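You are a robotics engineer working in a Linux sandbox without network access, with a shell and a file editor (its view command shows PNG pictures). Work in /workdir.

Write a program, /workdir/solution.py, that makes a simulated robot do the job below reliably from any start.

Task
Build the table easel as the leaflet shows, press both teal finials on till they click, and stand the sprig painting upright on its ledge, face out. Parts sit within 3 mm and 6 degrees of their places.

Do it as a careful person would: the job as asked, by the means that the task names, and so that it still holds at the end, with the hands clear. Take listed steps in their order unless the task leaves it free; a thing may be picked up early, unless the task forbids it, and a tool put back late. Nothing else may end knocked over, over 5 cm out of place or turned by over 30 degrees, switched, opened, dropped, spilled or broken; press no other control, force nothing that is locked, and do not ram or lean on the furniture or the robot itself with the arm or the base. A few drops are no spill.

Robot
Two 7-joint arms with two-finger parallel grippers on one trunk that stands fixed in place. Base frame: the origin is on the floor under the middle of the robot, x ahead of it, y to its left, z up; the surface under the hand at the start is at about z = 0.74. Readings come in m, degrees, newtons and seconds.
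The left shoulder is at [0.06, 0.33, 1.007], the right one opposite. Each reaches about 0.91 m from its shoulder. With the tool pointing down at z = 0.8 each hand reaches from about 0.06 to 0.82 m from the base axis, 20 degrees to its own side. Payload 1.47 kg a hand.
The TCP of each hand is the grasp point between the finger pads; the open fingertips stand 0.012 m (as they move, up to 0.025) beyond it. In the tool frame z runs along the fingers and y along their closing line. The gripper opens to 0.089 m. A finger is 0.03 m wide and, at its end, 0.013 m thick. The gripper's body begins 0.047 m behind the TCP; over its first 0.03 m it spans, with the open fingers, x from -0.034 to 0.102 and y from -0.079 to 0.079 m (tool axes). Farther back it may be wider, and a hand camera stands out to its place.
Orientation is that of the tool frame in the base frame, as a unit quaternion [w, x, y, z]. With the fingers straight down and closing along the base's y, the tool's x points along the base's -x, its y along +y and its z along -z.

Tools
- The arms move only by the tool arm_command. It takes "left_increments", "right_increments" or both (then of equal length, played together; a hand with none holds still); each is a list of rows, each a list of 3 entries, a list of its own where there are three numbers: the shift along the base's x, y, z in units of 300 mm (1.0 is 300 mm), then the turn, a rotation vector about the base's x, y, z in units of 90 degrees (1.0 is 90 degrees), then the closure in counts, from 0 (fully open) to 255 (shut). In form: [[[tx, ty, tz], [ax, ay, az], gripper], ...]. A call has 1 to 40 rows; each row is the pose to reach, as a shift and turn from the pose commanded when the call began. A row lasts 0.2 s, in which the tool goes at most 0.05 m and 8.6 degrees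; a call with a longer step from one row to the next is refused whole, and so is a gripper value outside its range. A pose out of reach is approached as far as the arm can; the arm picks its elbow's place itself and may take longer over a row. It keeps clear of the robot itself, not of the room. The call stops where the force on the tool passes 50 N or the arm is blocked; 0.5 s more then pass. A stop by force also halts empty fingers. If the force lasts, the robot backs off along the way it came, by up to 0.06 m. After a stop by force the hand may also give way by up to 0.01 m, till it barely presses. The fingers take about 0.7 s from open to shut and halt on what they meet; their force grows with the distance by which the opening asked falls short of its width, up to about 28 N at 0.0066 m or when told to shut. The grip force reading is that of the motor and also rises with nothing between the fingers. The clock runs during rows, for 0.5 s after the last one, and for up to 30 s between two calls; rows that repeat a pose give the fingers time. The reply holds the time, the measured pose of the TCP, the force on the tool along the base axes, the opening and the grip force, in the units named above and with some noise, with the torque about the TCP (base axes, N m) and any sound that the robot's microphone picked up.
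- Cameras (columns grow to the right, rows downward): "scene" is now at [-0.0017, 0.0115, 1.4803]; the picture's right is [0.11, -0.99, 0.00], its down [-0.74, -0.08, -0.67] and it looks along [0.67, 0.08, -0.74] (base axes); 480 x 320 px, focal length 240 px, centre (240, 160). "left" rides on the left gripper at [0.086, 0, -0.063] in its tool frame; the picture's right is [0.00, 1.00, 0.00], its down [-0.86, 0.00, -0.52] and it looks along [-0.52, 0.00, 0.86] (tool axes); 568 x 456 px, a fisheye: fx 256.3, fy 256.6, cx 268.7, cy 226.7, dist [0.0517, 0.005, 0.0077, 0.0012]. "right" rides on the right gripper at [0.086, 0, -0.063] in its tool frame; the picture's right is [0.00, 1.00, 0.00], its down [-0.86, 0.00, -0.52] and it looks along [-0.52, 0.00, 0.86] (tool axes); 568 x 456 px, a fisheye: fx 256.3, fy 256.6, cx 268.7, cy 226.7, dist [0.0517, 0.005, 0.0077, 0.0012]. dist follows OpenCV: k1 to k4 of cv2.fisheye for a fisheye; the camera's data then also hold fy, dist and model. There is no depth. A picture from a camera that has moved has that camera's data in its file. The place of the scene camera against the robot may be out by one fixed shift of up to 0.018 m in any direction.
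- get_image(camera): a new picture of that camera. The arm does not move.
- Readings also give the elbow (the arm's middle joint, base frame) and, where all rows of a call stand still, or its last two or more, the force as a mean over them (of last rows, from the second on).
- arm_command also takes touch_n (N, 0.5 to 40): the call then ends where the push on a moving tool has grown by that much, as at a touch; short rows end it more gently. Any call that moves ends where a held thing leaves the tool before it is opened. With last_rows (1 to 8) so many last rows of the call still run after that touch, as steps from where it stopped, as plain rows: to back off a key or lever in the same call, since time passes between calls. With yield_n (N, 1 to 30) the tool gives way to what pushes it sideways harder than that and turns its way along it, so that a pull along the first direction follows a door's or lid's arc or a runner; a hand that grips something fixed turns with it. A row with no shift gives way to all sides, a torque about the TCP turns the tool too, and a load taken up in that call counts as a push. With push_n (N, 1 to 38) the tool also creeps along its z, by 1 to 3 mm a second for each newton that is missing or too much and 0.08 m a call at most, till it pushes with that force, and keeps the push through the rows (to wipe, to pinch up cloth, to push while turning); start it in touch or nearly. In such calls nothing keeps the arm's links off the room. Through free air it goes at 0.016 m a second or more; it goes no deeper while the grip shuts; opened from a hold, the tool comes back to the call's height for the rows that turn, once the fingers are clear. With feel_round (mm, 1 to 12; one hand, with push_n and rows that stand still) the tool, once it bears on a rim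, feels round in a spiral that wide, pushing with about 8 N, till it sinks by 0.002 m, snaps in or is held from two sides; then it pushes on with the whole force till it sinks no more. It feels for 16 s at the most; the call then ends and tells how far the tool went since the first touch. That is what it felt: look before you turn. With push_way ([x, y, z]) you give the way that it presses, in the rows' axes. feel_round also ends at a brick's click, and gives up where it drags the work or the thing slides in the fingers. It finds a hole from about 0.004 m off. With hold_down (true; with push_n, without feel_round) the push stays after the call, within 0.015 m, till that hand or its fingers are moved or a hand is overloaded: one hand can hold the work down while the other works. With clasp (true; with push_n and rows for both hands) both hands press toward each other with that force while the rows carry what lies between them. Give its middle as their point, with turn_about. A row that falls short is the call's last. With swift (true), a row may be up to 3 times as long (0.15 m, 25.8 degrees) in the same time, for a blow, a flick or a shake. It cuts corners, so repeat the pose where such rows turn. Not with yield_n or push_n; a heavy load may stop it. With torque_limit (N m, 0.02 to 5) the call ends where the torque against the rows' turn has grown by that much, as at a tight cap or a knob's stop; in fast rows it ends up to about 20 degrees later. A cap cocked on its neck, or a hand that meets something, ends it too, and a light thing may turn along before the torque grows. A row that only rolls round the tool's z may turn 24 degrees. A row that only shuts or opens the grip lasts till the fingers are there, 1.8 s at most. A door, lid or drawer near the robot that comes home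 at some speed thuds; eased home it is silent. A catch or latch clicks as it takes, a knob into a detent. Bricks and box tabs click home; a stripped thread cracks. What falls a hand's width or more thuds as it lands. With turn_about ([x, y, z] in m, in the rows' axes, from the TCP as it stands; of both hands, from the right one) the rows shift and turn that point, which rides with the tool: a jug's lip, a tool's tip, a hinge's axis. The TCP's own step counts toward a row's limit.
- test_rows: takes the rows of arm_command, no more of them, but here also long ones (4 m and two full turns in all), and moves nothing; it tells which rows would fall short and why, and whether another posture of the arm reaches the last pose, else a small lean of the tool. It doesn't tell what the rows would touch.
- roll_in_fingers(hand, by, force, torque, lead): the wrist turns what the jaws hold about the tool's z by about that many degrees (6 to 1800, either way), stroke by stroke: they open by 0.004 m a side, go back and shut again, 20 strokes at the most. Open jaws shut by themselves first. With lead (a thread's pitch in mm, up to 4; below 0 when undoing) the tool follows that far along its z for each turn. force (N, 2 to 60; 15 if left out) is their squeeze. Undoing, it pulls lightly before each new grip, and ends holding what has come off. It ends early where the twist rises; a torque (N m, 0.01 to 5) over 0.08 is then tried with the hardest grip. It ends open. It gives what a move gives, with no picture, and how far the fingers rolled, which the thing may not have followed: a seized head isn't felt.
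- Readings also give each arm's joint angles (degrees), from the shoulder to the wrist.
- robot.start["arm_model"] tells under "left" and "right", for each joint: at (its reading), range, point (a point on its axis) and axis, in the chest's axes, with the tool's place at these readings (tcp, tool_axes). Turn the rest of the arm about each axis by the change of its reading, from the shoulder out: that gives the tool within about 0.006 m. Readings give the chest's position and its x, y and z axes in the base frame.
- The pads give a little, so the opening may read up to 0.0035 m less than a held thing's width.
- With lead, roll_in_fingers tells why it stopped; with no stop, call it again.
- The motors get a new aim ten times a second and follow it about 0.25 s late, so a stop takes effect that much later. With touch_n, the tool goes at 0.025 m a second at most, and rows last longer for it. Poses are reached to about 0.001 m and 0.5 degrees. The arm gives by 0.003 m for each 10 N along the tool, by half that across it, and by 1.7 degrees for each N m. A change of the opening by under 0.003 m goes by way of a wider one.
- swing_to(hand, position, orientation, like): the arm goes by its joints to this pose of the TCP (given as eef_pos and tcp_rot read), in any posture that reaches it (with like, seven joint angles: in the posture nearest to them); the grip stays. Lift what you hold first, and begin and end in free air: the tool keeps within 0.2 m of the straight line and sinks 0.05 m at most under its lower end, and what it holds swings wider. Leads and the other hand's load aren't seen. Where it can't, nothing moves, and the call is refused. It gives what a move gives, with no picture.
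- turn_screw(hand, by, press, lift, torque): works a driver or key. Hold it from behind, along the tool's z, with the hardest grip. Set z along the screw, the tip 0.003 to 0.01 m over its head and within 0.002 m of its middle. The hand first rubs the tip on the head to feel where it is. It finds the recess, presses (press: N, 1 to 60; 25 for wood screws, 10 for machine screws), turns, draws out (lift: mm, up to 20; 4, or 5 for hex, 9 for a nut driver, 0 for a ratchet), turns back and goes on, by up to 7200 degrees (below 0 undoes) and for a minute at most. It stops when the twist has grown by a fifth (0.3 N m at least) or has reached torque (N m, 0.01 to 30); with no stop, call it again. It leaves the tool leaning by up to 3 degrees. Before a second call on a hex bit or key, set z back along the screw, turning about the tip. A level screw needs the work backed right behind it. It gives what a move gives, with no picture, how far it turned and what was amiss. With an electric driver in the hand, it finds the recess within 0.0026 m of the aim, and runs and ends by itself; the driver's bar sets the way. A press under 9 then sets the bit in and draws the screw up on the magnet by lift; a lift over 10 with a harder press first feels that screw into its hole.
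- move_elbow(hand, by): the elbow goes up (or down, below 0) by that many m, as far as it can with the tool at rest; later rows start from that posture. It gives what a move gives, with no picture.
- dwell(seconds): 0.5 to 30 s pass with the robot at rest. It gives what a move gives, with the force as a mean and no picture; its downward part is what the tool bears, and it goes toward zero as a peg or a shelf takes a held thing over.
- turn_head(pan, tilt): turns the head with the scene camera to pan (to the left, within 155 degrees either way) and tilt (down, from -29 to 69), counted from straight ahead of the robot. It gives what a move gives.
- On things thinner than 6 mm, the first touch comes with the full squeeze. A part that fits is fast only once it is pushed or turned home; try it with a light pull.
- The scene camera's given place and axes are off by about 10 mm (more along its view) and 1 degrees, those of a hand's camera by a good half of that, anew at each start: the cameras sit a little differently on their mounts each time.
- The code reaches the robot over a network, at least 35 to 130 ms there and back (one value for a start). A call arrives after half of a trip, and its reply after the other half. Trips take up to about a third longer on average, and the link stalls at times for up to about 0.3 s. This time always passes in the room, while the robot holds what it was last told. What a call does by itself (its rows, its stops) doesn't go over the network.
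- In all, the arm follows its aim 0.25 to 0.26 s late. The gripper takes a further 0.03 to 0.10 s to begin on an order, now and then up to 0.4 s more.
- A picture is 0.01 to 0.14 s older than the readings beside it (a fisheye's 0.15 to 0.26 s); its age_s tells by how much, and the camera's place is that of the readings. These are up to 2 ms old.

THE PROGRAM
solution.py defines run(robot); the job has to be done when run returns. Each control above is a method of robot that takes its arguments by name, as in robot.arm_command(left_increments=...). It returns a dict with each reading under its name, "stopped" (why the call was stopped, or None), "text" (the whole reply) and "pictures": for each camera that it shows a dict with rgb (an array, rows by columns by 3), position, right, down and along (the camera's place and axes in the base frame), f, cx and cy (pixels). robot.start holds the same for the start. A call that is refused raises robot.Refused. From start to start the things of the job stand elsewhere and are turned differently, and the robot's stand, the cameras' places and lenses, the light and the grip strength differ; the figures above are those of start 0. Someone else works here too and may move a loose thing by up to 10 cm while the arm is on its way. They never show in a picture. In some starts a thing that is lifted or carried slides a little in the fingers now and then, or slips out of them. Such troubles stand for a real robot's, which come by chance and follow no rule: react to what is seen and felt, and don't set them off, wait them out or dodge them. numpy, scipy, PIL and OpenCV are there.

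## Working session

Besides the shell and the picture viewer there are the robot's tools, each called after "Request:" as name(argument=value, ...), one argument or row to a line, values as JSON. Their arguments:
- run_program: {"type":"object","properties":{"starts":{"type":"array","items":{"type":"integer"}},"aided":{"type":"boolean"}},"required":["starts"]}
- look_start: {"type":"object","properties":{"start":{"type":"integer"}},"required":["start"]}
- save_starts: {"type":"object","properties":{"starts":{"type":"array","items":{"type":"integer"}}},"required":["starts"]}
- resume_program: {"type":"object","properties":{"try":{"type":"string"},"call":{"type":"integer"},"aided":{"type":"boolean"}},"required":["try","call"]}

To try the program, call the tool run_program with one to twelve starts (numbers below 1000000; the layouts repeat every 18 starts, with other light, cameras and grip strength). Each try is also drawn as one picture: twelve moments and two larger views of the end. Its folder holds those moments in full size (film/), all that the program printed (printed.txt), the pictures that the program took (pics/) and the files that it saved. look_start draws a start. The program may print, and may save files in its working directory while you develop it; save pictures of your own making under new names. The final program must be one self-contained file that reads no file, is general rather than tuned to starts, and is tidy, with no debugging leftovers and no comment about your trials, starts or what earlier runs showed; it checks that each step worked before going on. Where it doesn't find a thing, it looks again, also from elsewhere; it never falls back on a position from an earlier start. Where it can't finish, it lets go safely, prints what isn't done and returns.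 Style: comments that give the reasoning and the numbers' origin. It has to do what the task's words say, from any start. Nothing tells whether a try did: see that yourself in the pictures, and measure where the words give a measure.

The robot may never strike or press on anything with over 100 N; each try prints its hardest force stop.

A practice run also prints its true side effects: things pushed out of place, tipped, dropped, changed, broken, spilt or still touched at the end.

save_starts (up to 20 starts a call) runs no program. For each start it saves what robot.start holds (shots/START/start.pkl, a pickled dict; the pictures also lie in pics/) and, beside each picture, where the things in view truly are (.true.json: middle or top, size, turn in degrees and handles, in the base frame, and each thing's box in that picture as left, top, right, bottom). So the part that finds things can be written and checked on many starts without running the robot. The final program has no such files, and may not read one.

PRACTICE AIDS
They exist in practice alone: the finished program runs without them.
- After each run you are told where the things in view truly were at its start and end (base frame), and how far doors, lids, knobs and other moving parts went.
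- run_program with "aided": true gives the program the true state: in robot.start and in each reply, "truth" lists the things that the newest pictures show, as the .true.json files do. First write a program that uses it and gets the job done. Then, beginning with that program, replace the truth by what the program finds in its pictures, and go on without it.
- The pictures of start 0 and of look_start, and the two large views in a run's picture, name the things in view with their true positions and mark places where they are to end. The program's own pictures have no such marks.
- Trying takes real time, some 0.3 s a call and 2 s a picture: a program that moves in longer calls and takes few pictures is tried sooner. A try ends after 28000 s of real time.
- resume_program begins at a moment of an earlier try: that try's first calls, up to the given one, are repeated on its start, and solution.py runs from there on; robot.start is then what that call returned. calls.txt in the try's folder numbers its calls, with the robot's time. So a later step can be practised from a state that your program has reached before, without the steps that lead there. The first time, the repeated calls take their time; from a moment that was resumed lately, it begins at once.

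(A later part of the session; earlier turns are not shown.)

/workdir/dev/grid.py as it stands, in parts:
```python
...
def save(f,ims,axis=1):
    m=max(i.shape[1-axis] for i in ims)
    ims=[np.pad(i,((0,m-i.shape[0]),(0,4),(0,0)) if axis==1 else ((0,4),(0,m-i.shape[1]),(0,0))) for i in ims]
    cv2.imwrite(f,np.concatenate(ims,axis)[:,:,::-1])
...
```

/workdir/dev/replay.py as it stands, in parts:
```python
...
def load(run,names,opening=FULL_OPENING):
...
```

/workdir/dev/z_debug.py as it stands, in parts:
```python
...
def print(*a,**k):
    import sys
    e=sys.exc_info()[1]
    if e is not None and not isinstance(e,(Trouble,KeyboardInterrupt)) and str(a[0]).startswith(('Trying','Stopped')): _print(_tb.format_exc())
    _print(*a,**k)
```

Request:
run_program(
  starts=[132,133,134,135,136,137,138,139,140,141,142,143],
)

```text
start 132: the program ran to its end; ended at 512 s after 203 calls; force stops 0; side effects: none; picture: runs/053_start132/film.png
truly, at the start (base frame, m): easel side middle [0.481, 0.29, 0.841], turned -90.0 degrees; easel side middle [0.482, -0.09, 0.841], turned -90.0 degrees; easel ledge middle [0.65, 0.186, 0.756], turned 98.0 degrees; easel top rail middle [0.348, 0.164, 0.746], turned 87.0 degrees; sprig painting middle [0.617, -0.18, 0.801], turned -90.0 degrees; teal finial middle [0.349, 0.35, 0.751], turned 33.0 degrees; teal finial middle [0.579, -0.055, 0.757], turned -24.0 degrees; easel base middle [0.482, 0.1, 0.755], turned -90.0 degrees; blue project board middle [0.542, 0.1, 0.754], turned -90.0 degrees; table easel leaflet middle [0.812, 0.1, 0.873], turned -90.0 degrees
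truly, at the end (base frame, m): easel side middle [0.481, 0.142, 0.843], turned -90.0 degrees; easel side middle [0.481, 0.058, 0.843], turned -90.0 degrees; easel ledge middle [0.448, 0.101, 0.796], turned -90.0 degrees; easel top rail middle [0.505, 0.1, 0.92], turned 90.0 degrees; sprig painting middle [0.467, 0.099, 0.848], turned -90.0 degrees; teal finial middle [0.505, 0.058, 0.938], turned -61.0 degrees; teal finial middle [0.505, 0.142, 0.938], turned -87.0 degrees; red t-shirt middle [0.512, -0.65, 0.742]
The easel is built and the painting stands on it.

start 133: the program ran to its end; ended at 452 s after 183 calls; force stops 0; side effects: none; picture: runs/053_start133/film.png
truly, at the start (base frame, m): easel side middle [0.532, 0.34, 0.841], turned -90.0 degrees; easel side middle [0.532, -0.04, 0.841], turned -90.0 degrees; easel ledge middle [0.569, 0.517, 0.756], turned -164.0 degrees; easel top rail middle [0.5, 0.011, 0.752], turned 178.0 degrees; sprig painting middle [0.667, -0.13, 0.801], turned -90.0 degrees; teal finial middle [0.669, 0.239, 0.757], turned -104.0 degrees; teal finial middle [0.393, 0.011, 0.751], turned 122.0 degrees; easel base middle [0.532, 0.15, 0.755], turned -90.0 degrees; blue project board middle [0.592, 0.15, 0.754], turned -90.0 degrees
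truly, at the end (base frame, m): easel side middle [0.532, 0.192, 0.843], turned -90.0 degrees; easel side middle [0.532, 0.108, 0.843], turned -90.0 degrees; easel ledge middle [0.5, 0.149, 0.796], turned -90.0 degrees; easel top rail middle [0.557, 0.149, 0.92], turned 90.0 degrees; sprig painting middle [0.518, 0.149, 0.848], turned -90.0 degrees; teal finial middle [0.557, 0.192, 0.938], turned 177.0 degrees; teal finial middle [0.557, 0.108, 0.938], turned 90.0 degrees; red t-shirt middle [0.562, -0.6, 0.742]
The easel is built and the painting stands on it.

start 134: the program ran to its end; ended at 672 s after 249 calls; force stops 0; side effects: none; picture: runs/053_start134/film.png
truly, at the start (base frame, m): easel side middle [0.432, 0.29, 0.841], turned -90.0 degrees; easel side middle [0.432, -0.09, 0.841], turned -90.0 degrees; easel ledge middle [0.445, 0.393, 0.756], turned -17.0 degrees; easel top rail middle [0.411, -0.02, 0.752], turned -168.0 degrees; sprig painting middle [0.567, -0.18, 0.801], turned -90.0 degrees; teal finial middle [0.318, 0.104, 0.751], turned 18.0 degrees; teal finial middle [0.431, -0.176, 0.757], turned 168.0 degrees; easel base middle [0.432, 0.1, 0.755], turned -90.0 degrees; blue project board middle [0.492, 0.1, 0.754], turned -90.0 degrees; table easel leaflet middle [0.762, 0.1, 0.873], turned -90.0 degrees
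truly, at the end (base frame, m): easel side middle [0.431, 0.142, 0.843], turned -90.0 degrees; easel side middle [0.432, 0.058, 0.843], turned -90.0 degrees; easel ledge middle [0.4, 0.101, 0.796], turned -90.0 degrees; easel top rail middle [0.456, 0.1, 0.92], turned -89.0 degrees; sprig painting middle [0.418, 0.1, 0.848], turned -90.0 degrees; teal finial middle [0.456, 0.142, 0.938], turned 19.0 degrees; teal finial middle [0.457, 0.058, 0.938], turned -116.0 degrees; red t-shirt middle [0.462, -0.65, 0.742]
Trying again: the part slipped out.
Trying again: the rail is gone.
The easel is built and the painting stands on it.

start 135: the program ran to its end; ended at 463 s after 187 calls; force stops 0; side effects: none; picture: runs/053_start135/film.png
truly, at the start (base frame, m): easel side middle [0.482, 0.19, 0.841], turned -90.0 degrees; easel side middle [0.482, -0.19, 0.841], turned -90.0 degrees; easel ledge middle [0.481, 0.373, 0.756], turned -117.0 degrees; easel top rail middle [0.668, -0.033, 0.752], turned 107.0 degrees; sprig painting middle [0.617, -0.28, 0.801], turned -90.0 degrees; teal finial middle [0.353, 0.07, 0.751], turned -127.0 degrees; teal finial middle [0.613, -0.158, 0.757], turned 126.0 degrees; easel base middle [0.482, 0.0, 0.755], turned -90.0 degrees; blue project board middle [0.542, 0.0, 0.754], turned -90.0 degrees
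truly, at the end (base frame, m): easel side middle [0.481, 0.042, 0.843], turned -90.0 degrees; easel side middle [0.482, -0.042, 0.843], turned -90.0 degrees; easel ledge middle [0.45, 0.0, 0.796], turned -90.0 degrees; easel top rail middle [0.506, 0.0, 0.92], turned 90.0 degrees; sprig painting middle [0.468, 0.0, 0.848], turned -90.0 degrees; teal finial middle [0.506, 0.042, 0.938], turned -56.0 degrees; teal finial middle [0.506, -0.042, 0.938], turned 162.0 degrees
The easel is built and the painting stands on it.

start 136: the program ran to its end; ended at 497 s after 204 calls; force stops 0; side effects: none; picture: runs/053_start136/film.png
truly, at the start (base frame, m): easel side middle [0.531, 0.24, 0.841], turned -90.0 degrees; easel side middle [0.532, -0.14, 0.841], turned -90.0 degrees; easel ledge middle [0.703, 0.274, 0.756], turned -120.0 degrees; easel top rail middle [0.669, 0.023, 0.752], turned 98.0 degrees; sprig painting middle [0.667, -0.23, 0.801], turned -90.0 degrees; teal finial middle [0.442, 0.084, 0.757], turned -63.0 degrees; teal finial middle [0.527, -0.254, 0.757], turned 178.0 degrees; easel base middle [0.532, 0.05, 0.755], turned -90.0 degrees; blue project board middle [0.592, 0.05, 0.754], turned -90.0 degrees
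truly, at the end (base frame, m): easel side middle [0.532, 0.093, 0.843], turned -90.0 degrees; easel side middle [0.532, 0.008, 0.843], turned -90.0 degrees; easel ledge middle [0.499, 0.05, 0.796], turned -90.0 degrees; easel top rail middle [0.556, 0.05, 0.92], turned 91.0 degrees; sprig painting middle [0.518, 0.05, 0.848], turned -90.0 degrees; teal finial middle [0.556, 0.093, 0.938], turned -147.0 degrees; teal finial middle [0.556, 0.008, 0.938], turned -96.0 degrees
The easel is built and the painting stands on it.

start 137: the program ran to its end; ended at 463 s after 182 calls; force stops 0; side effects: none; picture: runs/053_start137/film.png
truly, at the start (base frame, m): easel side middle [0.432, 0.29, 0.841], turned -90.0 degrees; easel side middle [0.432, -0.09, 0.841], turned -90.0 degrees; easel ledge middle [0.57, 0.445, 0.756], turned -23.0 degrees; easel top rail middle [0.586, 0.154, 0.752], turned -102.0 degrees; sprig painting middle [0.567, -0.18, 0.801], turned -90.0 degrees; teal finial middle [0.41, 0.338, 0.757], turned -46.0 degrees; teal finial middle [0.548, -0.096, 0.757], turned 132.0 degrees; easel base middle [0.432, 0.1, 0.755], turned -90.0 degrees; blue project board middle [0.492, 0.1, 0.754], turned -90.0 degrees; table easel leaflet middle [0.764, 0.096, 0.873], turned -90.0 degrees
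truly, at the end (base frame, m): easel side middle [0.432, 0.142, 0.843], turned -90.0 degrees; easel side middle [0.432, 0.058, 0.843], turned -90.0 degrees; easel ledge middle [0.399, 0.101, 0.796], turned -90.0 degrees; easel top rail middle [0.456, 0.1, 0.92], turned -90.0 degrees; sprig painting middle [0.418, 0.101, 0.848], turned -90.0 degrees; teal finial middle [0.456, 0.142, 0.938], turned -54.0 degrees; teal finial middle [0.456, 0.058, 0.938], turned 131.0 degrees; red t-shirt middle [0.462, -0.65, 0.742]
The easel is built and the painting stands on it.

start 138: the program ran to its end; ended at 488 s after 192 calls; force stops 0; side effects: none; picture: runs/053_start138/film.png
truly, at the start (base frame, m): easel side middle [0.481, 0.24, 0.841], turned -90.0 degrees; easel side middle [0.482, -0.14, 0.841], turned -90.0 degrees; easel ledge middle [0.671, 0.363, 0.756], turned 90.0 degrees; easel top rail middle [0.618, -0.012, 0.752], turned 75.0 degrees; sprig painting middle [0.617, -0.23, 0.801], turned -90.0 degrees; teal finial middle [0.54, 0.363, 0.757], turned 145.0 degrees; teal finial middle [0.37, -0.277, 0.751], turned -127.0 degrees; easel base middle [0.482, 0.05, 0.755], turned -90.0 degrees; blue project board middle [0.542, 0.05, 0.754], turned -90.0 degrees
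truly, at the end (base frame, m): easel side middle [0.482, 0.092, 0.843], turned -90.0 degrees; easel side middle [0.482, 0.008, 0.843], turned -90.0 degrees; easel ledge middle [0.45, 0.05, 0.796], turned -90.0 degrees; easel top rail middle [0.506, 0.05, 0.92], turned 90.0 degrees; sprig painting middle [0.468, 0.05, 0.848], turned -90.0 degrees; teal finial middle [0.506, 0.092, 0.938], turned 50.0 degrees; teal finial middle [0.506, 0.008, 0.938], turned -98.0 degrees; red t-shirt middle [0.512, -0.7, 0.742]
The easel is built and the painting stands on it.

start 139: the program ran to its end; ended at 534 s after 203 calls; force stops 0; side effects: none; picture: runs/053_start139/film.png
truly, at the start (base frame, m): easel side middle [0.481, 0.29, 0.841], turned -90.0 degrees; easel side middle [0.482, -0.09, 0.841], turned -90.0 degrees; easel ledge middle [0.587, 0.325, 0.756], turned -65.0 degrees; easel top rail middle [0.535, -0.186, 0.752], turned 110.0 degrees; sprig painting middle [0.617, -0.18, 0.801], turned -90.0 degrees; teal finial middle [0.466, 0.405, 0.757], turned 45.0 degrees; teal finial middle [0.578, 0.089, 0.757], turned -10.0 degrees; red t-shirt middle [0.512, -0.65, 0.742]; easel base middle [0.482, 0.1, 0.755], turned -90.0 degrees; blue project board middle [0.542, 0.1, 0.754], turned -90.0 degrees
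truly, at the end (base frame, m): easel side middle [0.482, 0.142, 0.843], turned -90.0 degrees; easel side middle [0.482, 0.058, 0.843], turned -90.0 degrees; easel ledge middle [0.45, 0.101, 0.796], turned -90.0 degrees; easel top rail middle [0.507, 0.1, 0.92], turned -90.0 degrees; sprig painting middle [0.468, 0.102, 0.848], turned -90.0 degrees; teal finial middle [0.507, 0.058, 0.938], turned -61.0 degrees; teal finial middle [0.507, 0.142, 0.938], turned -99.0 degrees; red t-shirt middle [0.512, -0.65, 0.742]
Trying again: the rail is gone.
The easel is built and the painting stands on it.

start 140: the program ran to its end; ended at 463 s after 181 calls; force stops 0; side effects: none; picture: runs/053_start140/film.png
truly, at the start (base frame, m): easel side middle [0.581, 0.19, 0.841], turned -90.0 degrees; easel side middle [0.582, -0.19, 0.841], turned -90.0 degrees; easel ledge middle [0.726, 0.285, 0.756], turned -9.0 degrees; easel top rail middle [0.748, 0.137, 0.752], turned 77.0 degrees; sprig painting middle [0.717, -0.28, 0.801], turned -90.0 degrees; teal finial middle [0.612, 0.23, 0.757], turned -22.0 degrees; teal finial middle [0.45, -0.3, 0.751], turned -33.0 degrees; easel base middle [0.582, 0.0, 0.755], turned -90.0 degrees
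truly, at the end (base frame, m): easel side middle [0.582, 0.042, 0.843], turned -90.0 degrees; easel side middle [0.582, -0.042, 0.843], turned -90.0 degrees; easel ledge middle [0.55, 0.001, 0.796], turned -90.0 degrees; easel top rail middle [0.607, 0.0, 0.92], turned 90.0 degrees; sprig painting middle [0.568, 0.0, 0.848], turned -90.0 degrees; teal finial middle [0.607, 0.042, 0.938], turned -19.0 degrees; teal finial middle [0.607, -0.042, 0.938], turned 48.0 degrees
The easel is built and the painting stands on it.

start 141: the program ran to its end; ended at 470 s after 195 calls; force stops 0; side effects: none; picture: runs/053_start141/film.png
truly, at the start (base frame, m): easel side middle [0.481, 0.34, 0.841], turned -90.0 degrees; easel side middle [0.482, -0.04, 0.841], turned -90.0 degrees; easel ledge middle [0.643, 0.441, 0.756], turned 118.0 degrees; easel top rail middle [0.598, 0.042, 0.752], turned 89.0 degrees; sprig painting middle [0.617, -0.13, 0.801], turned -90.0 degrees; teal finial middle [0.602, 0.32, 0.757], turned 96.0 degrees; teal finial middle [0.417, 0.026, 0.757], turned 68.0 degrees; easel base middle [0.482, 0.15, 0.755], turned -90.0 degrees; blue project board middle [0.542, 0.15, 0.754], turned -90.0 degrees; table easel leaflet middle [0.812, 0.15, 0.873], turned -90.0 degrees
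truly, at the end (base frame, m): easel side middle [0.482, 0.192, 0.843], turned -90.0 degrees; easel side middle [0.482, 0.108, 0.843], turned -90.0 degrees; easel ledge middle [0.45, 0.151, 0.796], turned -90.0 degrees; easel top rail middle [0.506, 0.15, 0.92], turned 90.0 degrees; sprig painting middle [0.468, 0.15, 0.848], turned -90.0 degrees; teal finial middle [0.506, 0.192, 0.938], turned 6.0 degrees; teal finial middle [0.506, 0.108, 0.938], turned 79.0 degrees; red t-shirt middle [0.512, -0.6, 0.742]
The easel is built and the painting stands on it.

start 142: the program ran to its end; ended at 456 s after 187 calls; force stops 0; side effects: none; picture: runs/053_start142/film.png
truly, at the start (base frame, m): easel side middle [0.531, 0.19, 0.841], turned -90.0 degrees; easel side middle [0.532, -0.19, 0.841], turned -90.0 degrees; easel ledge middle [0.591, 0.35, 0.756], turned -45.0 degrees; easel top rail middle [0.678, 0.032, 0.752], turned 74.0 degrees; sprig painting middle [0.667, -0.28, 0.801], turned -90.0 degrees; teal finial middle [0.473, 0.347, 0.757], turned 107.0 degrees; teal finial middle [0.476, -0.116, 0.757], turned -62.0 degrees; red t-shirt middle [0.562, -0.75, 0.742]; easel base middle [0.532, 0.0, 0.755], turned -90.0 degrees; blue project board middle [0.592, 0.0, 0.754], turned -90.0 degrees
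truly, at the end (base frame, m): easel side middle [0.532, 0.042, 0.843], turned -90.0 degrees; easel side middle [0.533, -0.042, 0.843], turned -90.0 degrees; easel ledge middle [0.501, 0.0, 0.796], turned -90.0 degrees; easel top rail middle [0.557, 0.0, 0.92], turned 90.0 degrees; sprig painting middle [0.518, -0.001, 0.848], turned -90.0 degrees; teal finial middle [0.557, -0.042, 0.938], turned 23.0 degrees; teal finial middle [0.557, 0.042, 0.938], turned -85.0 degrees
The easel is built and the painting stands on it.

start 143: the program ran to its end; ended at 558 s after 225 calls; force stops 0; side effects: none; picture: runs/053_start143/film.png
truly, at the start (base frame, m): easel side middle [0.532, 0.34, 0.841], turned -90.0 degrees; easel side middle [0.532, -0.04, 0.841], turned -90.0 degrees; easel ledge middle [0.623, 0.445, 0.756], turned 117.0 degrees; easel top rail middle [0.72, 0.148, 0.752], turned 104.0 degrees; sprig painting middle [0.667, -0.13, 0.801], turned -90.0 degrees; teal finial middle [0.418, 0.201, 0.751], turned 124.0 degrees; teal finial middle [0.589, -0.107, 0.757], turned 2.0 degrees; easel base middle [0.532, 0.15, 0.755], turned -90.0 degrees; blue project board middle [0.592, 0.15, 0.754], turned -90.0 degrees; red t-shirt middle [0.562, -0.6, 0.742]
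truly, at the end (base frame, m): easel side middle [0.532, 0.192, 0.843], turned -90.0 degrees; easel side middle [0.532, 0.108, 0.843], turned -91.0 degrees; easel ledge middle [0.5, 0.151, 0.796], turned -91.0 degrees; easel top rail middle [0.557, 0.15, 0.92], turned 89.0 degrees; sprig painting middle [0.518, 0.15, 0.848], turned -90.0 degrees; teal finial middle [0.557, 0.192, 0.938], turned 140.0 degrees; teal finial middle [0.556, 0.108, 0.938], turned -36.0 degrees; red t-shirt middle [0.562, -0.6, 0.742]
Trying again: the finial is gone.
The easel is built and the painting stands on it.
```

```bash
cd /workdir && cp solution.py /tmp/fallback_053.py && rm -rf /tmp/src_v10 && cp -r src /tmp/src_v10 && ls runs/053_start132/film | tail -4; python3 - <<'EOF'
import glob,json,numpy as np
from PIL import Image,ImageDraw
ims=[]
for d in sorted(glob.glob('/workdir/runs/053_start*')):
    fs=sorted(glob.glob(d+'/pics/*.png'))
    # among the last three hand pictures, the one taken from nearest the robot (sees the easel's front)
    f=min(fs[-3:],key=lambda f:json.load(open(f[:-4]+'.json'))['position'][0])
    im=Image.open(f).convert('RGB').crop((84,20,454,340))
    ImageDraw.Draw(im).text((3,3),d[-8:]+' '+f.split('/')[-1],fill=(255,255,0)); ims.append(im)
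M=Image.new('RGB',(370*4,320*3))
for i,im in enumerate(ims): M.paste(im,(i%4*370,i//4*320))
M.save('/tmp/m.png')
EOF
```

```text
08_306s.png
09_364s.png
10_455s.png
11_512s.png
```

View /tmp/m.png

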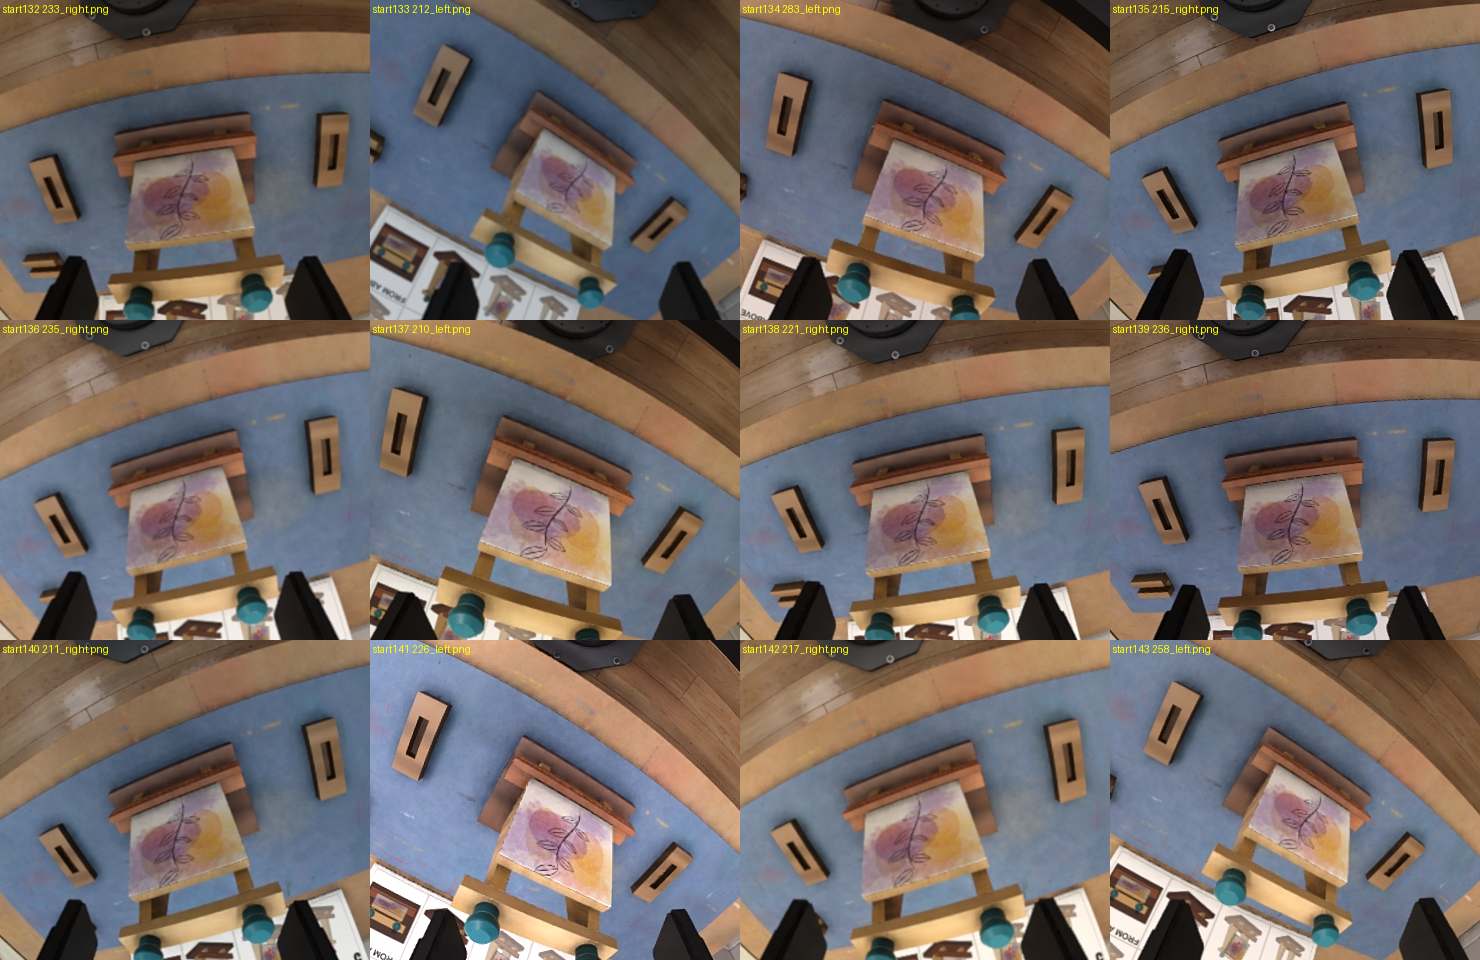

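Request:
run_program(
  starts=[144,145,146,147,148,149,150,151,152,153,154,155],
)

```text
start 144: the program ran to its end; ended at 498 s after 196 calls; force stops 0; side effects: none; picture: runs/054_start144/film.png
truly, at the start (base frame, m): easel side middle [0.581, 0.29, 0.841], turned -90.0 degrees; easel side middle [0.582, -0.09, 0.841], turned -90.0 degrees; easel ledge middle [0.713, 0.4, 0.756], turned 65.0 degrees; easel top rail middle [0.713, -0.035, 0.752], turned 70.0 degrees; sprig painting middle [0.717, -0.18, 0.801], turned -90.0 degrees; teal finial middle [0.758, 0.296, 0.757], turned -90.0 degrees; teal finial middle [0.489, 0.062, 0.757], turned -91.0 degrees; easel base middle [0.582, 0.1, 0.755], turned -90.0 degrees; blue project board middle [0.642, 0.1, 0.754], turned -90.0 degrees
truly, at the end (base frame, m): easel side middle [0.582, 0.142, 0.843], turned -90.0 degrees; easel side middle [0.582, 0.058, 0.843], turned -89.0 degrees; easel ledge middle [0.55, 0.099, 0.796], turned -90.0 degrees; easel top rail middle [0.606, 0.1, 0.92], turned 90.0 degrees; sprig painting middle [0.568, 0.1, 0.848], turned -90.0 degrees; teal finial middle [0.606, 0.058, 0.938], turned 140.0 degrees; teal finial middle [0.606, 0.142, 0.938], turned -10.0 degrees
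The easel is built and the painting stands on it.

start 145: the program ran to its end; ended at 778 s after 279 calls; force stops 0; side effects: none; picture: runs/054_start145/film.png
truly, at the start (base frame, m): easel side middle [0.532, 0.29, 0.841], turned -90.0 degrees; easel side middle [0.532, -0.09, 0.841], turned -90.0 degrees; easel ledge middle [0.68, 0.302, 0.756], turned 34.0 degrees; easel top rail middle [0.7, 0.168, 0.752], turned -94.0 degrees; sprig painting middle [0.667, -0.18, 0.801], turned -90.0 degrees; teal finial middle [0.471, 0.228, 0.757], turned 158.0 degrees; teal finial middle [0.724, -0.005, 0.757], turned -130.0 degrees; easel base middle [0.532, 0.1, 0.755], turned -90.0 degrees; blue project board middle [0.592, 0.1, 0.754], turned -90.0 degrees
truly, at the end (base frame, m): easel side middle [0.532, 0.142, 0.843], turned -90.0 degrees; easel side middle [0.532, 0.058, 0.843], turned -89.0 degrees; easel ledge middle [0.5, 0.099, 0.796], turned -90.0 degrees; easel top rail middle [0.557, 0.1, 0.92], turned -90.0 degrees; sprig painting middle [0.518, 0.101, 0.848], turned -90.0 degrees; teal finial middle [0.557, 0.058, 0.938], turned -150.0 degrees; teal finial middle [0.557, 0.142, 0.938], turned -61.0 degrees; red t-shirt middle [0.562, -0.65, 0.742]
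Trying again: the part slipped out.
Trying again: the finial had to be pushed.
The easel is built and the painting stands on it.

start 146: the program ran to its end; ended at 756 s after 290 calls; force stops 0; side effects: none; picture: runs/054_start146/film.png
truly, at the start (base frame, m): easel side middle [0.482, 0.34, 0.841], turned -90.0 degrees; easel side middle [0.482, -0.04, 0.841], turned -90.0 degrees; easel ledge middle [0.568, 0.464, 0.756], turned 46.0 degrees; easel top rail middle [0.62, -0.012, 0.752], turned 171.0 degrees; sprig painting middle [0.617, -0.13, 0.801], turned -90.0 degrees; teal finial middle [0.553, 0.277, 0.757], turned 41.0 degrees; teal finial middle [0.545, -0.136, 0.757], turned 40.0 degrees; easel base middle [0.482, 0.15, 0.755], turned -90.0 degrees; blue project board middle [0.542, 0.15, 0.754], turned -90.0 degrees; table easel leaflet middle [0.812, 0.15, 0.873], turned -90.0 degrees
truly, at the end (base frame, m): easel side middle [0.481, 0.192, 0.843], turned -90.0 degrees; easel side middle [0.482, 0.108, 0.843], turned -90.0 degrees; easel ledge middle [0.449, 0.15, 0.796], turned -90.0 degrees; easel top rail middle [0.506, 0.15, 0.92], turned 91.0 degrees; sprig painting middle [0.467, 0.15, 0.848], turned -89.0 degrees; teal finial middle [0.506, 0.192, 0.938], turned 121.0 degrees; teal finial middle [0.506, 0.108, 0.938], turned 90.0 degrees; red t-shirt middle [0.512, -0.6, 0.742]
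Trying again: the rail is gone.
Trying again: the part slipped out.
Trying again: the left hand met something.
The easel is built and the painting stands on it.

start 147: the program ran to its end; ended at 814 s after 342 calls; force stops 0; side effects: none; picture: runs/054_start147/film.png
truly, at the start (base frame, m): easel side middle [0.531, 0.14, 0.841], turned -90.0 degrees; easel side middle [0.532, -0.24, 0.841], turned -90.0 degrees; easel ledge middle [0.537, 0.32, 0.756], turned 30.0 degrees; easel top rail middle [0.731, 0.261, 0.752], turned -86.0 degrees; sprig painting middle [0.667, -0.33, 0.801], turned -90.0 degrees; teal finial middle [0.519, 0.062, 0.757], turned 120.0 degrees; teal finial middle [0.744, -0.318, 0.757], turned 93.0 degrees; easel base middle [0.532, -0.05, 0.755], turned -90.0 degrees; blue project board middle [0.592, -0.05, 0.754], turned -90.0 degrees
truly, at the end (base frame, m): easel side middle [0.532, -0.008, 0.843], turned -91.0 degrees; easel side middle [0.532, -0.091, 0.843], turned -90.0 degrees; easel ledge middle [0.499, -0.049, 0.796], turned -90.0 degrees; easel top rail middle [0.556, -0.05, 0.92], turned -90.0 degrees; sprig painting middle [0.518, -0.05, 0.848], turned -90.0 degrees; teal finial middle [0.557, -0.008, 0.938], turned -82.0 degrees; teal finial middle [0.556, -0.091, 0.938], turned -180.0 degrees
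Trying again: the part slipped out.
Trying again: the finial has slid so that the hand has no room.
The easel is built and the painting stands on it.

start 148: the program ran to its end; ended at 847 s after 314 calls; force stops 0; side effects: none; picture: runs/054_start148/film.png
truly, at the start (base frame, m): easel side middle [0.431, 0.14, 0.841], turned -90.0 degrees; easel side middle [0.432, -0.24, 0.841], turned -90.0 degrees; easel ledge middle [0.312, 0.273, 0.75], turned 89.0 degrees; easel top rail middle [0.628, 0.192, 0.752], turned 97.0 degrees; sprig painting middle [0.567, -0.33, 0.801], turned -90.0 degrees; teal finial middle [0.497, 0.212, 0.757], turned -106.0 degrees; teal finial middle [0.352, -0.385, 0.757], turned 23.0 degrees; easel base middle [0.432, -0.05, 0.755], turned -90.0 degrees; blue project board middle [0.492, -0.05, 0.754], turned -90.0 degrees
truly, at the end (base frame, m): easel side middle [0.432, -0.008, 0.843], turned -90.0 degrees; easel side middle [0.432, -0.091, 0.843], turned -90.0 degrees; easel ledge middle [0.4, -0.05, 0.796], turned -90.0 degrees; easel top rail middle [0.456, -0.05, 0.92], turned 90.0 degrees; sprig painting middle [0.418, -0.049, 0.848], turned -90.0 degrees; teal finial middle [0.457, -0.008, 0.938], turned -178.0 degrees; teal finial middle [0.457, -0.091, 0.938], turned 135.0 degrees
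Trying again: the part slipped out.
Trying again: the part slipped out.
Trying again: the part slipped out.
The easel is built and the painting stands on it.

start 149: the program ran to its end; ended at 481 s after 201 calls; force stops 0; side effects: none; picture: runs/054_start149/film.png
truly, at the start (base frame, m): easel side middle [0.531, 0.19, 0.841], turned -90.0 degrees; easel side middle [0.532, -0.19, 0.841], turned -90.0 degrees; easel ledge middle [0.458, 0.278, 0.756], turned 26.0 degrees; easel top rail middle [0.671, -0.051, 0.752], turned 36.0 degrees; sprig painting middle [0.667, -0.28, 0.801], turned -90.0 degrees; teal finial middle [0.735, 0.24, 0.757], turned 11.0 degrees; teal finial middle [0.63, -0.213, 0.757], turned 28.0 degrees; easel base middle [0.532, 0.0, 0.755], turned -90.0 degrees; blue project board middle [0.592, 0.0, 0.754], turned -90.0 degrees
truly, at the end (base frame, m): easel side middle [0.532, 0.043, 0.843], turned -90.0 degrees; easel side middle [0.532, -0.041, 0.843], turned -90.0 degrees; easel ledge middle [0.5, 0.001, 0.796], turned -90.0 degrees; easel top rail middle [0.556, 0.0, 0.92], turned 90.0 degrees; sprig painting middle [0.518, 0.0, 0.848], turned -90.0 degrees; teal finial middle [0.556, -0.041, 0.938], turned -80.0 degrees; teal finial middle [0.557, 0.042, 0.938], turned 126.0 degrees
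The easel is built and the painting stands on it.

start 150: the program ran to its end; ended at 550 s after 211 calls; force stops 0; side effects: none; picture: runs/054_start150/film.png
truly, at the start (base frame, m): easel side middle [0.482, 0.29, 0.841], turned -90.0 degrees; easel side middle [0.482, -0.09, 0.841], turned -90.0 degrees; easel ledge middle [0.65, 0.185, 0.756], turned 98.0 degrees; easel top rail middle [0.348, 0.164, 0.746], turned 87.0 degrees; sprig painting middle [0.617, -0.18, 0.801], turned -90.0 degrees; teal finial middle [0.349, 0.35, 0.751], turned 33.0 degrees; teal finial middle [0.579, -0.055, 0.757], turned -24.0 degrees; easel base middle [0.482, 0.1, 0.755], turned -90.0 degrees; blue project board middle [0.542, 0.1, 0.754], turned -90.0 degrees; table easel leaflet middle [0.812, 0.1, 0.873], turned -90.0 degrees
truly, at the end (base frame, m): easel side middle [0.481, 0.142, 0.843], turned -90.0 degrees; easel side middle [0.481, 0.058, 0.843], turned -90.0 degrees; easel ledge middle [0.45, 0.1, 0.796], turned -90.0 degrees; easel top rail middle [0.505, 0.099, 0.92], turned 90.0 degrees; sprig painting middle [0.467, 0.099, 0.848], turned -90.0 degrees; teal finial middle [0.506, 0.058, 0.938], turned -57.0 degrees; teal finial middle [0.506, 0.142, 0.938], turned -76.0 degrees; red t-shirt middle [0.512, -0.65, 0.742]
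Trying again: the finial is gone.
The easel is built and the painting stands on it.

start 151: the program ran to its end; ended at 551 s after 229 calls; force stops 0; side effects: none; picture: runs/054_start151/film.png
truly, at the start (base frame, m): easel side middle [0.531, 0.34, 0.841], turned -90.0 degrees; easel side middle [0.532, -0.04, 0.841], turned -90.0 degrees; easel ledge middle [0.569, 0.518, 0.756], turned -164.0 degrees; easel top rail middle [0.5, 0.011, 0.752], turned 178.0 degrees; sprig painting middle [0.667, -0.13, 0.801], turned -90.0 degrees; teal finial middle [0.669, 0.239, 0.757], turned -103.0 degrees; teal finial middle [0.393, 0.011, 0.751], turned 122.0 degrees; easel base middle [0.532, 0.15, 0.755], turned -90.0 degrees; blue project board middle [0.592, 0.15, 0.754], turned -90.0 degrees; table easel leaflet middle [0.862, 0.15, 0.873], turned -90.0 degrees
truly, at the end (base frame, m): easel side middle [0.531, 0.192, 0.843], turned -90.0 degrees; easel side middle [0.531, 0.108, 0.843], turned -90.0 degrees; easel ledge middle [0.499, 0.15, 0.796], turned -90.0 degrees; easel top rail middle [0.555, 0.15, 0.92], turned 90.0 degrees; sprig painting middle [0.517, 0.151, 0.848], turned -90.0 degrees; teal finial middle [0.556, 0.192, 0.938], turned 171.0 degrees; teal finial middle [0.556, 0.108, 0.938], turned 77.0 degrees; red t-shirt middle [0.562, -0.6, 0.742]
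Trying again: the left hand met something.
The easel is built and the painting stands on it.

start 152: the program ran to its end; ended at 458 s after 188 calls; force stops 0; side effects: none; picture: runs/054_start152/film.png
truly, at the start (base frame, m): easel side middle [0.431, 0.29, 0.841], turned -90.0 degrees; easel side middle [0.432, -0.09, 0.841], turned -90.0 degrees; easel ledge middle [0.445, 0.393, 0.756], turned -17.0 degrees; easel top rail middle [0.411, -0.02, 0.752], turned -168.0 degrees; sprig painting middle [0.567, -0.18, 0.801], turned -90.0 degrees; teal finial middle [0.318, 0.104, 0.751], turned 18.0 degrees; teal finial middle [0.431, -0.176, 0.757], turned 168.0 degrees; easel base middle [0.432, 0.1, 0.755], turned -90.0 degrees; blue project board middle [0.492, 0.1, 0.754], turned -90.0 degrees; table easel leaflet middle [0.762, 0.1, 0.873], turned -90.0 degrees
truly, at the end (base frame, m): easel side middle [0.431, 0.142, 0.843], turned -90.0 degrees; easel side middle [0.431, 0.058, 0.843], turned -90.0 degrees; easel ledge middle [0.399, 0.1, 0.796], turned -90.0 degrees; easel top rail middle [0.455, 0.1, 0.92], turned -90.0 degrees; sprig painting middle [0.417, 0.101, 0.848], turned -90.0 degrees; teal finial middle [0.456, 0.142, 0.938], turned 21.0 degrees; teal finial middle [0.456, 0.059, 0.938], turned -134.0 degrees; red t-shirt middle [0.462, -0.65, 0.742]
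The easel is built and the painting stands on it.

start 153: the program ran to its end; ended at 475 s after 197 calls; force stops 0; side effects: none; picture: runs/054_start153/film.png
truly, at the start (base frame, m): easel side middle [0.481, 0.19, 0.841], turned -90.0 degrees; easel side middle [0.482, -0.19, 0.841], turned -90.0 degrees; easel ledge middle [0.481, 0.373, 0.756], turned -117.0 degrees; easel top rail middle [0.668, -0.033, 0.752], turned 107.0 degrees; sprig painting middle [0.617, -0.28, 0.801], turned -90.0 degrees; teal finial middle [0.353, 0.07, 0.751], turned -127.0 degrees; teal finial middle [0.613, -0.158, 0.757], turned 126.0 degrees; easel base middle [0.482, 0.0, 0.755], turned -90.0 degrees; red t-shirt middle [0.512, -0.75, 0.742]; blue project board middle [0.542, 0.0, 0.754], turned -90.0 degrees
truly, at the end (base frame, m): easel side middle [0.482, 0.042, 0.843], turned -90.0 degrees; easel side middle [0.482, -0.042, 0.843], turned -90.0 degrees; easel ledge middle [0.45, 0.0, 0.796], turned -90.0 degrees; easel top rail middle [0.507, 0.0, 0.92], turned 90.0 degrees; sprig painting middle [0.468, 0.001, 0.848], turned -90.0 degrees; teal finial middle [0.507, 0.042, 0.938], turned -59.0 degrees; teal finial middle [0.506, -0.042, 0.938], turned 176.0 degrees
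The easel is built and the painting stands on it.

start 154: the program ran to its end; ended at 576 s after 225 calls; force stops 0; side effects: none; picture: runs/054_start154/film.png
truly, at the start (base frame, m): easel side middle [0.531, 0.24, 0.841], turned -90.0 degrees; easel side middle [0.532, -0.14, 0.841], turned -90.0 degrees; easel ledge middle [0.703, 0.274, 0.756], turned -120.0 degrees; easel top rail middle [0.669, 0.023, 0.752], turned 98.0 degrees; sprig painting middle [0.667, -0.23, 0.801], turned -90.0 degrees; teal finial middle [0.442, 0.084, 0.757], turned -63.0 degrees; teal finial middle [0.527, -0.254, 0.757], turned 178.0 degrees; red t-shirt middle [0.562, -0.7, 0.742]; easel base middle [0.532, 0.05, 0.755], turned -90.0 degrees; blue project board middle [0.592, 0.05, 0.754], turned -90.0 degrees
truly, at the end (base frame, m): easel side middle [0.532, 0.092, 0.843], turned -91.0 degrees; easel side middle [0.532, 0.008, 0.843], turned -90.0 degrees; easel ledge middle [0.5, 0.051, 0.796], turned -90.0 degrees; easel top rail middle [0.557, 0.05, 0.92], turned 90.0 degrees; sprig painting middle [0.517, 0.051, 0.848], turned -90.0 degrees; teal finial middle [0.556, 0.092, 0.938], turned -148.0 degrees; teal finial middle [0.556, 0.008, 0.938], turned -98.0 degrees
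Trying again: the part slipped out.
The easel is built and the painting stands on it.

start 155: the program ran to its end; ended at 470 s after 204 calls; force stops 0; side effects: none; picture: runs/054_start155/film.png
truly, at the start (base frame, m): easel side middle [0.432, 0.29, 0.841], turned -90.0 degrees; easel side middle [0.432, -0.09, 0.841], turned -90.0 degrees; easel ledge middle [0.57, 0.445, 0.756], turned -23.0 degrees; easel top rail middle [0.586, 0.154, 0.752], turned -102.0 degrees; sprig painting middle [0.567, -0.18, 0.801], turned -90.0 degrees; teal finial middle [0.41, 0.338, 0.757], turned -46.0 degrees; teal finial middle [0.548, -0.096, 0.757], turned 132.0 degrees; blue project board middle [0.492, 0.1, 0.754], turned -90.0 degrees; easel base middle [0.432, 0.1, 0.755], turned -90.0 degrees; table easel leaflet middle [0.764, 0.096, 0.873], turned -90.0 degrees
truly, at the end (base frame, m): easel side middle [0.432, 0.142, 0.843], turned -90.0 degrees; easel side middle [0.432, 0.058, 0.843], turned -90.0 degrees; easel ledge middle [0.4, 0.101, 0.796], turned -90.0 degrees; easel top rail middle [0.457, 0.1, 0.92], turned -90.0 degrees; sprig painting middle [0.418, 0.101, 0.848], turned -90.0 degrees; teal finial middle [0.457, 0.142, 0.938], turned 144.0 degrees; teal finial middle [0.456, 0.058, 0.938], turned 133.0 degrees; red t-shirt middle [0.462, -0.65, 0.742]
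The easel is built and the painting stands on it.
```

```bash
cd /workdir && cat runs/054_start151/calls.txt | awk '{printf "%s:%s:%s ",$1,$2,substr($4,1,3)}'; echo; python3 - <<'EOF'
import glob,json,numpy as np
for r in ('151','146'):
    print(r)
    for f in sorted(glob.glob(f'/workdir/runs/054_start{r}/pics/*.json'))[18:]:
        j=json.load(open(f)); print(f.split('/')[-1][:-5],np.round(np.array(j['position'])*1000).astype(int),end=' | ')
    print()
EOF
```

```text
1:6.8:arm 2:8.6:swi 3:16.6:arm 4:17.5:swi 5:18.8:tur 6:19.9:dwe 7:20.0:get 8:23.0:arm 9:23.6:get 10:27.7:arm 11:28.2:get 12:34.3:arm 13:34.9:get 14:38.5:arm 15:39.1:get 16:42.8:arm 17:43.3:get 18:47.5:arm 19:48.0:get 20:51.3:arm 21:51.8:get 22:59.6:arm 23:63.3:arm 24:63.9:get 25:68.0:arm 26:68.5:get 27:72.6:arm 28:77.5:arm 29:78.1:get 30:81.8:arm 31:82.3:get 32:86.0:arm 33:86.5:get 34:90.6:arm 35:91.2:get 36:94.4:arm 37:95.0:get 38:126.4:arm 39:130.9:arm 40:132.4:swi 41:135.8:arm 42:136.3:get 43:137.8:arm 44:142.0:arm 45:142.5:get 46:144.1:arm 47:145.7:arm 48:148.0:arm 49:151.2:arm 50:151.7:get 51:154.3:arm 52:154.8:get 53:157.0:arm 54:158.0:arm 55:159.0:arm 56:160.1:arm 57:162.8:arm 58:163.4:get 59:166.2:arm 60:168.2:arm 61:168.8:get 62:172.8:arm 63:173.4:get 64:174.9:arm 65:179.2:arm 66:179.7:get 67:181.3:arm 68:182.9:arm 69:185.2:arm 70:188.3:arm 71:188.9:get 72:190.9:arm 73:191.4:get 74:195.4:arm 75:195.9:get 76:198.2:arm 77:198.8:get 78:200.5:arm 79:201.5:arm 80:202.6:arm 81:205.4:arm 82:206.9:arm 83:208.3:arm 84:210.2:arm 85:214.6:arm 86:216.3:arm 87:216.8:get 88:225.6:arm 89:226.2:get 90:231.5:arm 91:232.1:get 92:236.5:arm 93:240.6:arm 94:242.1:swi 95:246.6:arm 96:247.2:get 97:248.6:arm 98:252.8:arm 99:253.3:get 100:255.5:arm 101:257.8:arm 102:260.9:arm 103:261.5:get 104:263.9:arm 105:264.5:get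 106:266.6:arm 107:267.7:arm 108:269.6:arm 109:270.1:get 110:272.4:arm 111:273.4:arm 112:273.9:get 113:275.9:arm 114:278.8:arm 115:280.2:arm 116:282.4:arm 117:283.0:get 118:288.4:arm 119:293.8:arm 120:297.5:arm 121:298.0:get 122:301.4:arm 123:304.1:arm 124:304.6:get 125:306.4:arm 126:308.0:arm 127:310.3:arm 128:315.0:arm 129:318.3:arm 130:318.8:get 131:322.1:arm 132:322.6:get 133:326.9:arm 134:328.4:arm 135:330.0:arm 136:330.5:get 137:335.4:arm 138:340.5:arm 139:341.0:get 140:342.7:arm 141:344.9:arm 142:345.4:get 143:347.4:arm 144:349.6:arm 145:355.5:arm 146:356.1:get 147:359.0:arm 148:359.5:get 149:361.7:arm 150:362.8:arm 151:366.4:arm 152:367.8:arm 153:369.2:arm 154:369.8:get 155:374.1:arm 156:379.7:arm 157:380.3:get 158:384.4:arm 159:387.0:arm 160:387.5:get 161:389.4:arm 162:391.6:arm 163:396.6:arm 164:399.2:arm 165:399.7:get 166:402.4:arm 167:403.0:get 168:405.1:arm 169:406.2:arm 170:408.5:arm 171:409.5:arm 172:411.0:arm 173:412.6:arm 174:413.1:get 175:421.6:arm 176:422.2:get 177:426.1:arm 178:428.7:arm 179:429.2:get 180:431.4:arm 181:433.7:arm 182:438.8:arm 183:441.4:arm 184:441.9:get 185:444.9:arm 186:445.4:get 187:447.6:arm 188:450.2:arm 189:451.2:arm 190:452.7:arm 191:454.3:arm 192:454.8:get 193:462.3:arm 194:463.6:swi 195:469.0:arm 196:469.5:get 197:471.0:arm 198:473.6:arm 199:474.2:get 200:475.7:arm 201:477.4:arm 202:479.6:arm 203:485.2:arm 204:485.8:get 205:488.9:arm 206:489.4:get 207:491.9:arm 208:492.9:arm 209:494.0:arm 210:495.0:arm 211:497.7:arm 212:499.1:arm 213:500.6:arm 214:504.2:arm 215:506.4:arm 216:508.1:arm 217:508.6:get 218:515.5:arm 219:516.8:swi 220:520.5:arm 221:522.1:arm 222:522.6:get 223:526.4:arm 224:532.9:arm 225:533.5:get 226:538.8:arm 227:539.3:get 228:549.6:arm 229:550.8:swi 
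151
055_left [ 643  340 1044] | 058_left [642 340 963] | 064_left [643 191 998] | 067_left [654 192 986] | 074_left [654 190 973] | 077_left [ 660  191 1041] | 080_left [ 642  -41 1044] | 083_left [644 -41 961] | 089_left [ 642  108 1000] | 091_left [ 642  108 1000] | 094_left [ 640  -40 1027] | 096_left [ 640  -41 1008] | 107_left [ 501  272 1050] | 110_left [427  78 975] | 112_left [ 650  104 1050] | 118_right [ 642  -38 1044] | 121_right [641 -39 963] | 126_right [641 108 999] | 128_right [640 109 982] | 133_right [640 110 976] | 136_right [640 109 983] | 141_right [ 639  111 1047] | 146_left [652 540 879] | 150_left [653 538 835] | 156_left [500 236 907] | 159_left [501 236 888] | 163_left [500 236 918] | 167_left [539   9 869] | 170_left [538   8 836] | 174_left [ 555  110 1046] | 177_left [ 555  111 1028] | 183_left [ 554  112 1038] | 187_left [756 232 879] | 190_left [754 231 839] | 195_left [ 555  105 1049] | 198_left [ 556  106 1030] | 205_left [ 554  106 1062] | 207_left [461 -44 875] | 211_left [455 -48 833] | 216_left [ 554   22 1050] | 218_left [ 554   22 1032] | 225_left [ 556   22 1062] | 229_right [666 -43 965] | 232_right [667 -43 921] | 238_right [ 482  238 1000] | 240_right [482 236 984] | 252_right [ 506  236 1036] | 257_left [ 501  271 1077] | 261_left [ 428   76 1078] | 263_left [ 651  103 1076] | 
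146
055_left [ 591  339 1044] | 058_left [591 340 963] | 063_left [594 193 998] | 066_left [591 193 982] | 075_left [ 591  191 1047] | 077_left [ 591  -40 1043] | 081_left [592 -39 963] | 087_left [591 108 998] | 089_left [592 110 982] | 091_left [595 110 984] | 096_left [ 598  110 1049] | 100_left [627 527 881] | 103_left [625 526 835] | 110_left [449  64 906] | 113_left [449  66 891] | 117_left [448  67 922] | 121_left [681 -21 869] | 124_left [612 114 908] | 127_left [503 -62 958] | 131_left [727 -76 982] | 134_left [601 191 984] | 137_left [ 514    5 1008] | 143_left [686  63 868] | 146_left [685  65 836] | 150_left [ 504   90 1047] | 153_left [ 504   89 1030] | 159_left [ 505   90 1040] | 163_left [638 285 882] | 166_left [638 280 838] | 175_left [ 456  274 1050] | 177_left [ 374   84 1050] | 179_left [ 598  101 1049] | 182_left [469 377 957] | 184_left [ 441  173 1058] | 186_left [ 651  249 1032] | 189_left [527 373 908] | 191_left [500 168 983] | 195_left [565 286 912] | 198_left [587 258 880] | 202_left [579 203 860] | 204_left [576 199 860] | 212_left [680 361 888] | 219_left [ 457  275 1051] | 221_left [ 374   83 1052] | 223_left [ 597  100 1050] | 227_left [693 352 888] | 230_left [701 347 844] | 234_left [646 287 906] | 236_left [646 287 906] | 244_left [646 136 832] | 247_left [655 154 797] | 251_left [634 274 902] | 253_left [634 273 903] | 260_left [690 195 880] | 263_left [684 192 838] | 268_left [ 505  107 1050] | 270_left [ 505  109 1029] | 276_left [ 503  111 1062] | 279_left [ 471 -214  862] | 282_left [ 470 -199  821] | 288_left [ 504   11 1030] | 290_left [ 505   10 1014] | 297_left [ 505    2 1043] | 302_right [616 -44 963] | 305_right [616 -44 923] | 311_right [ 433  235 1002] | 313_right [434 235 984] | 320_right [ 456  235 1038] | 324_left [ 454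  274 1077] | 328_left [ 376   82 1052] | 330_left [ 597  100 1077] | 
```

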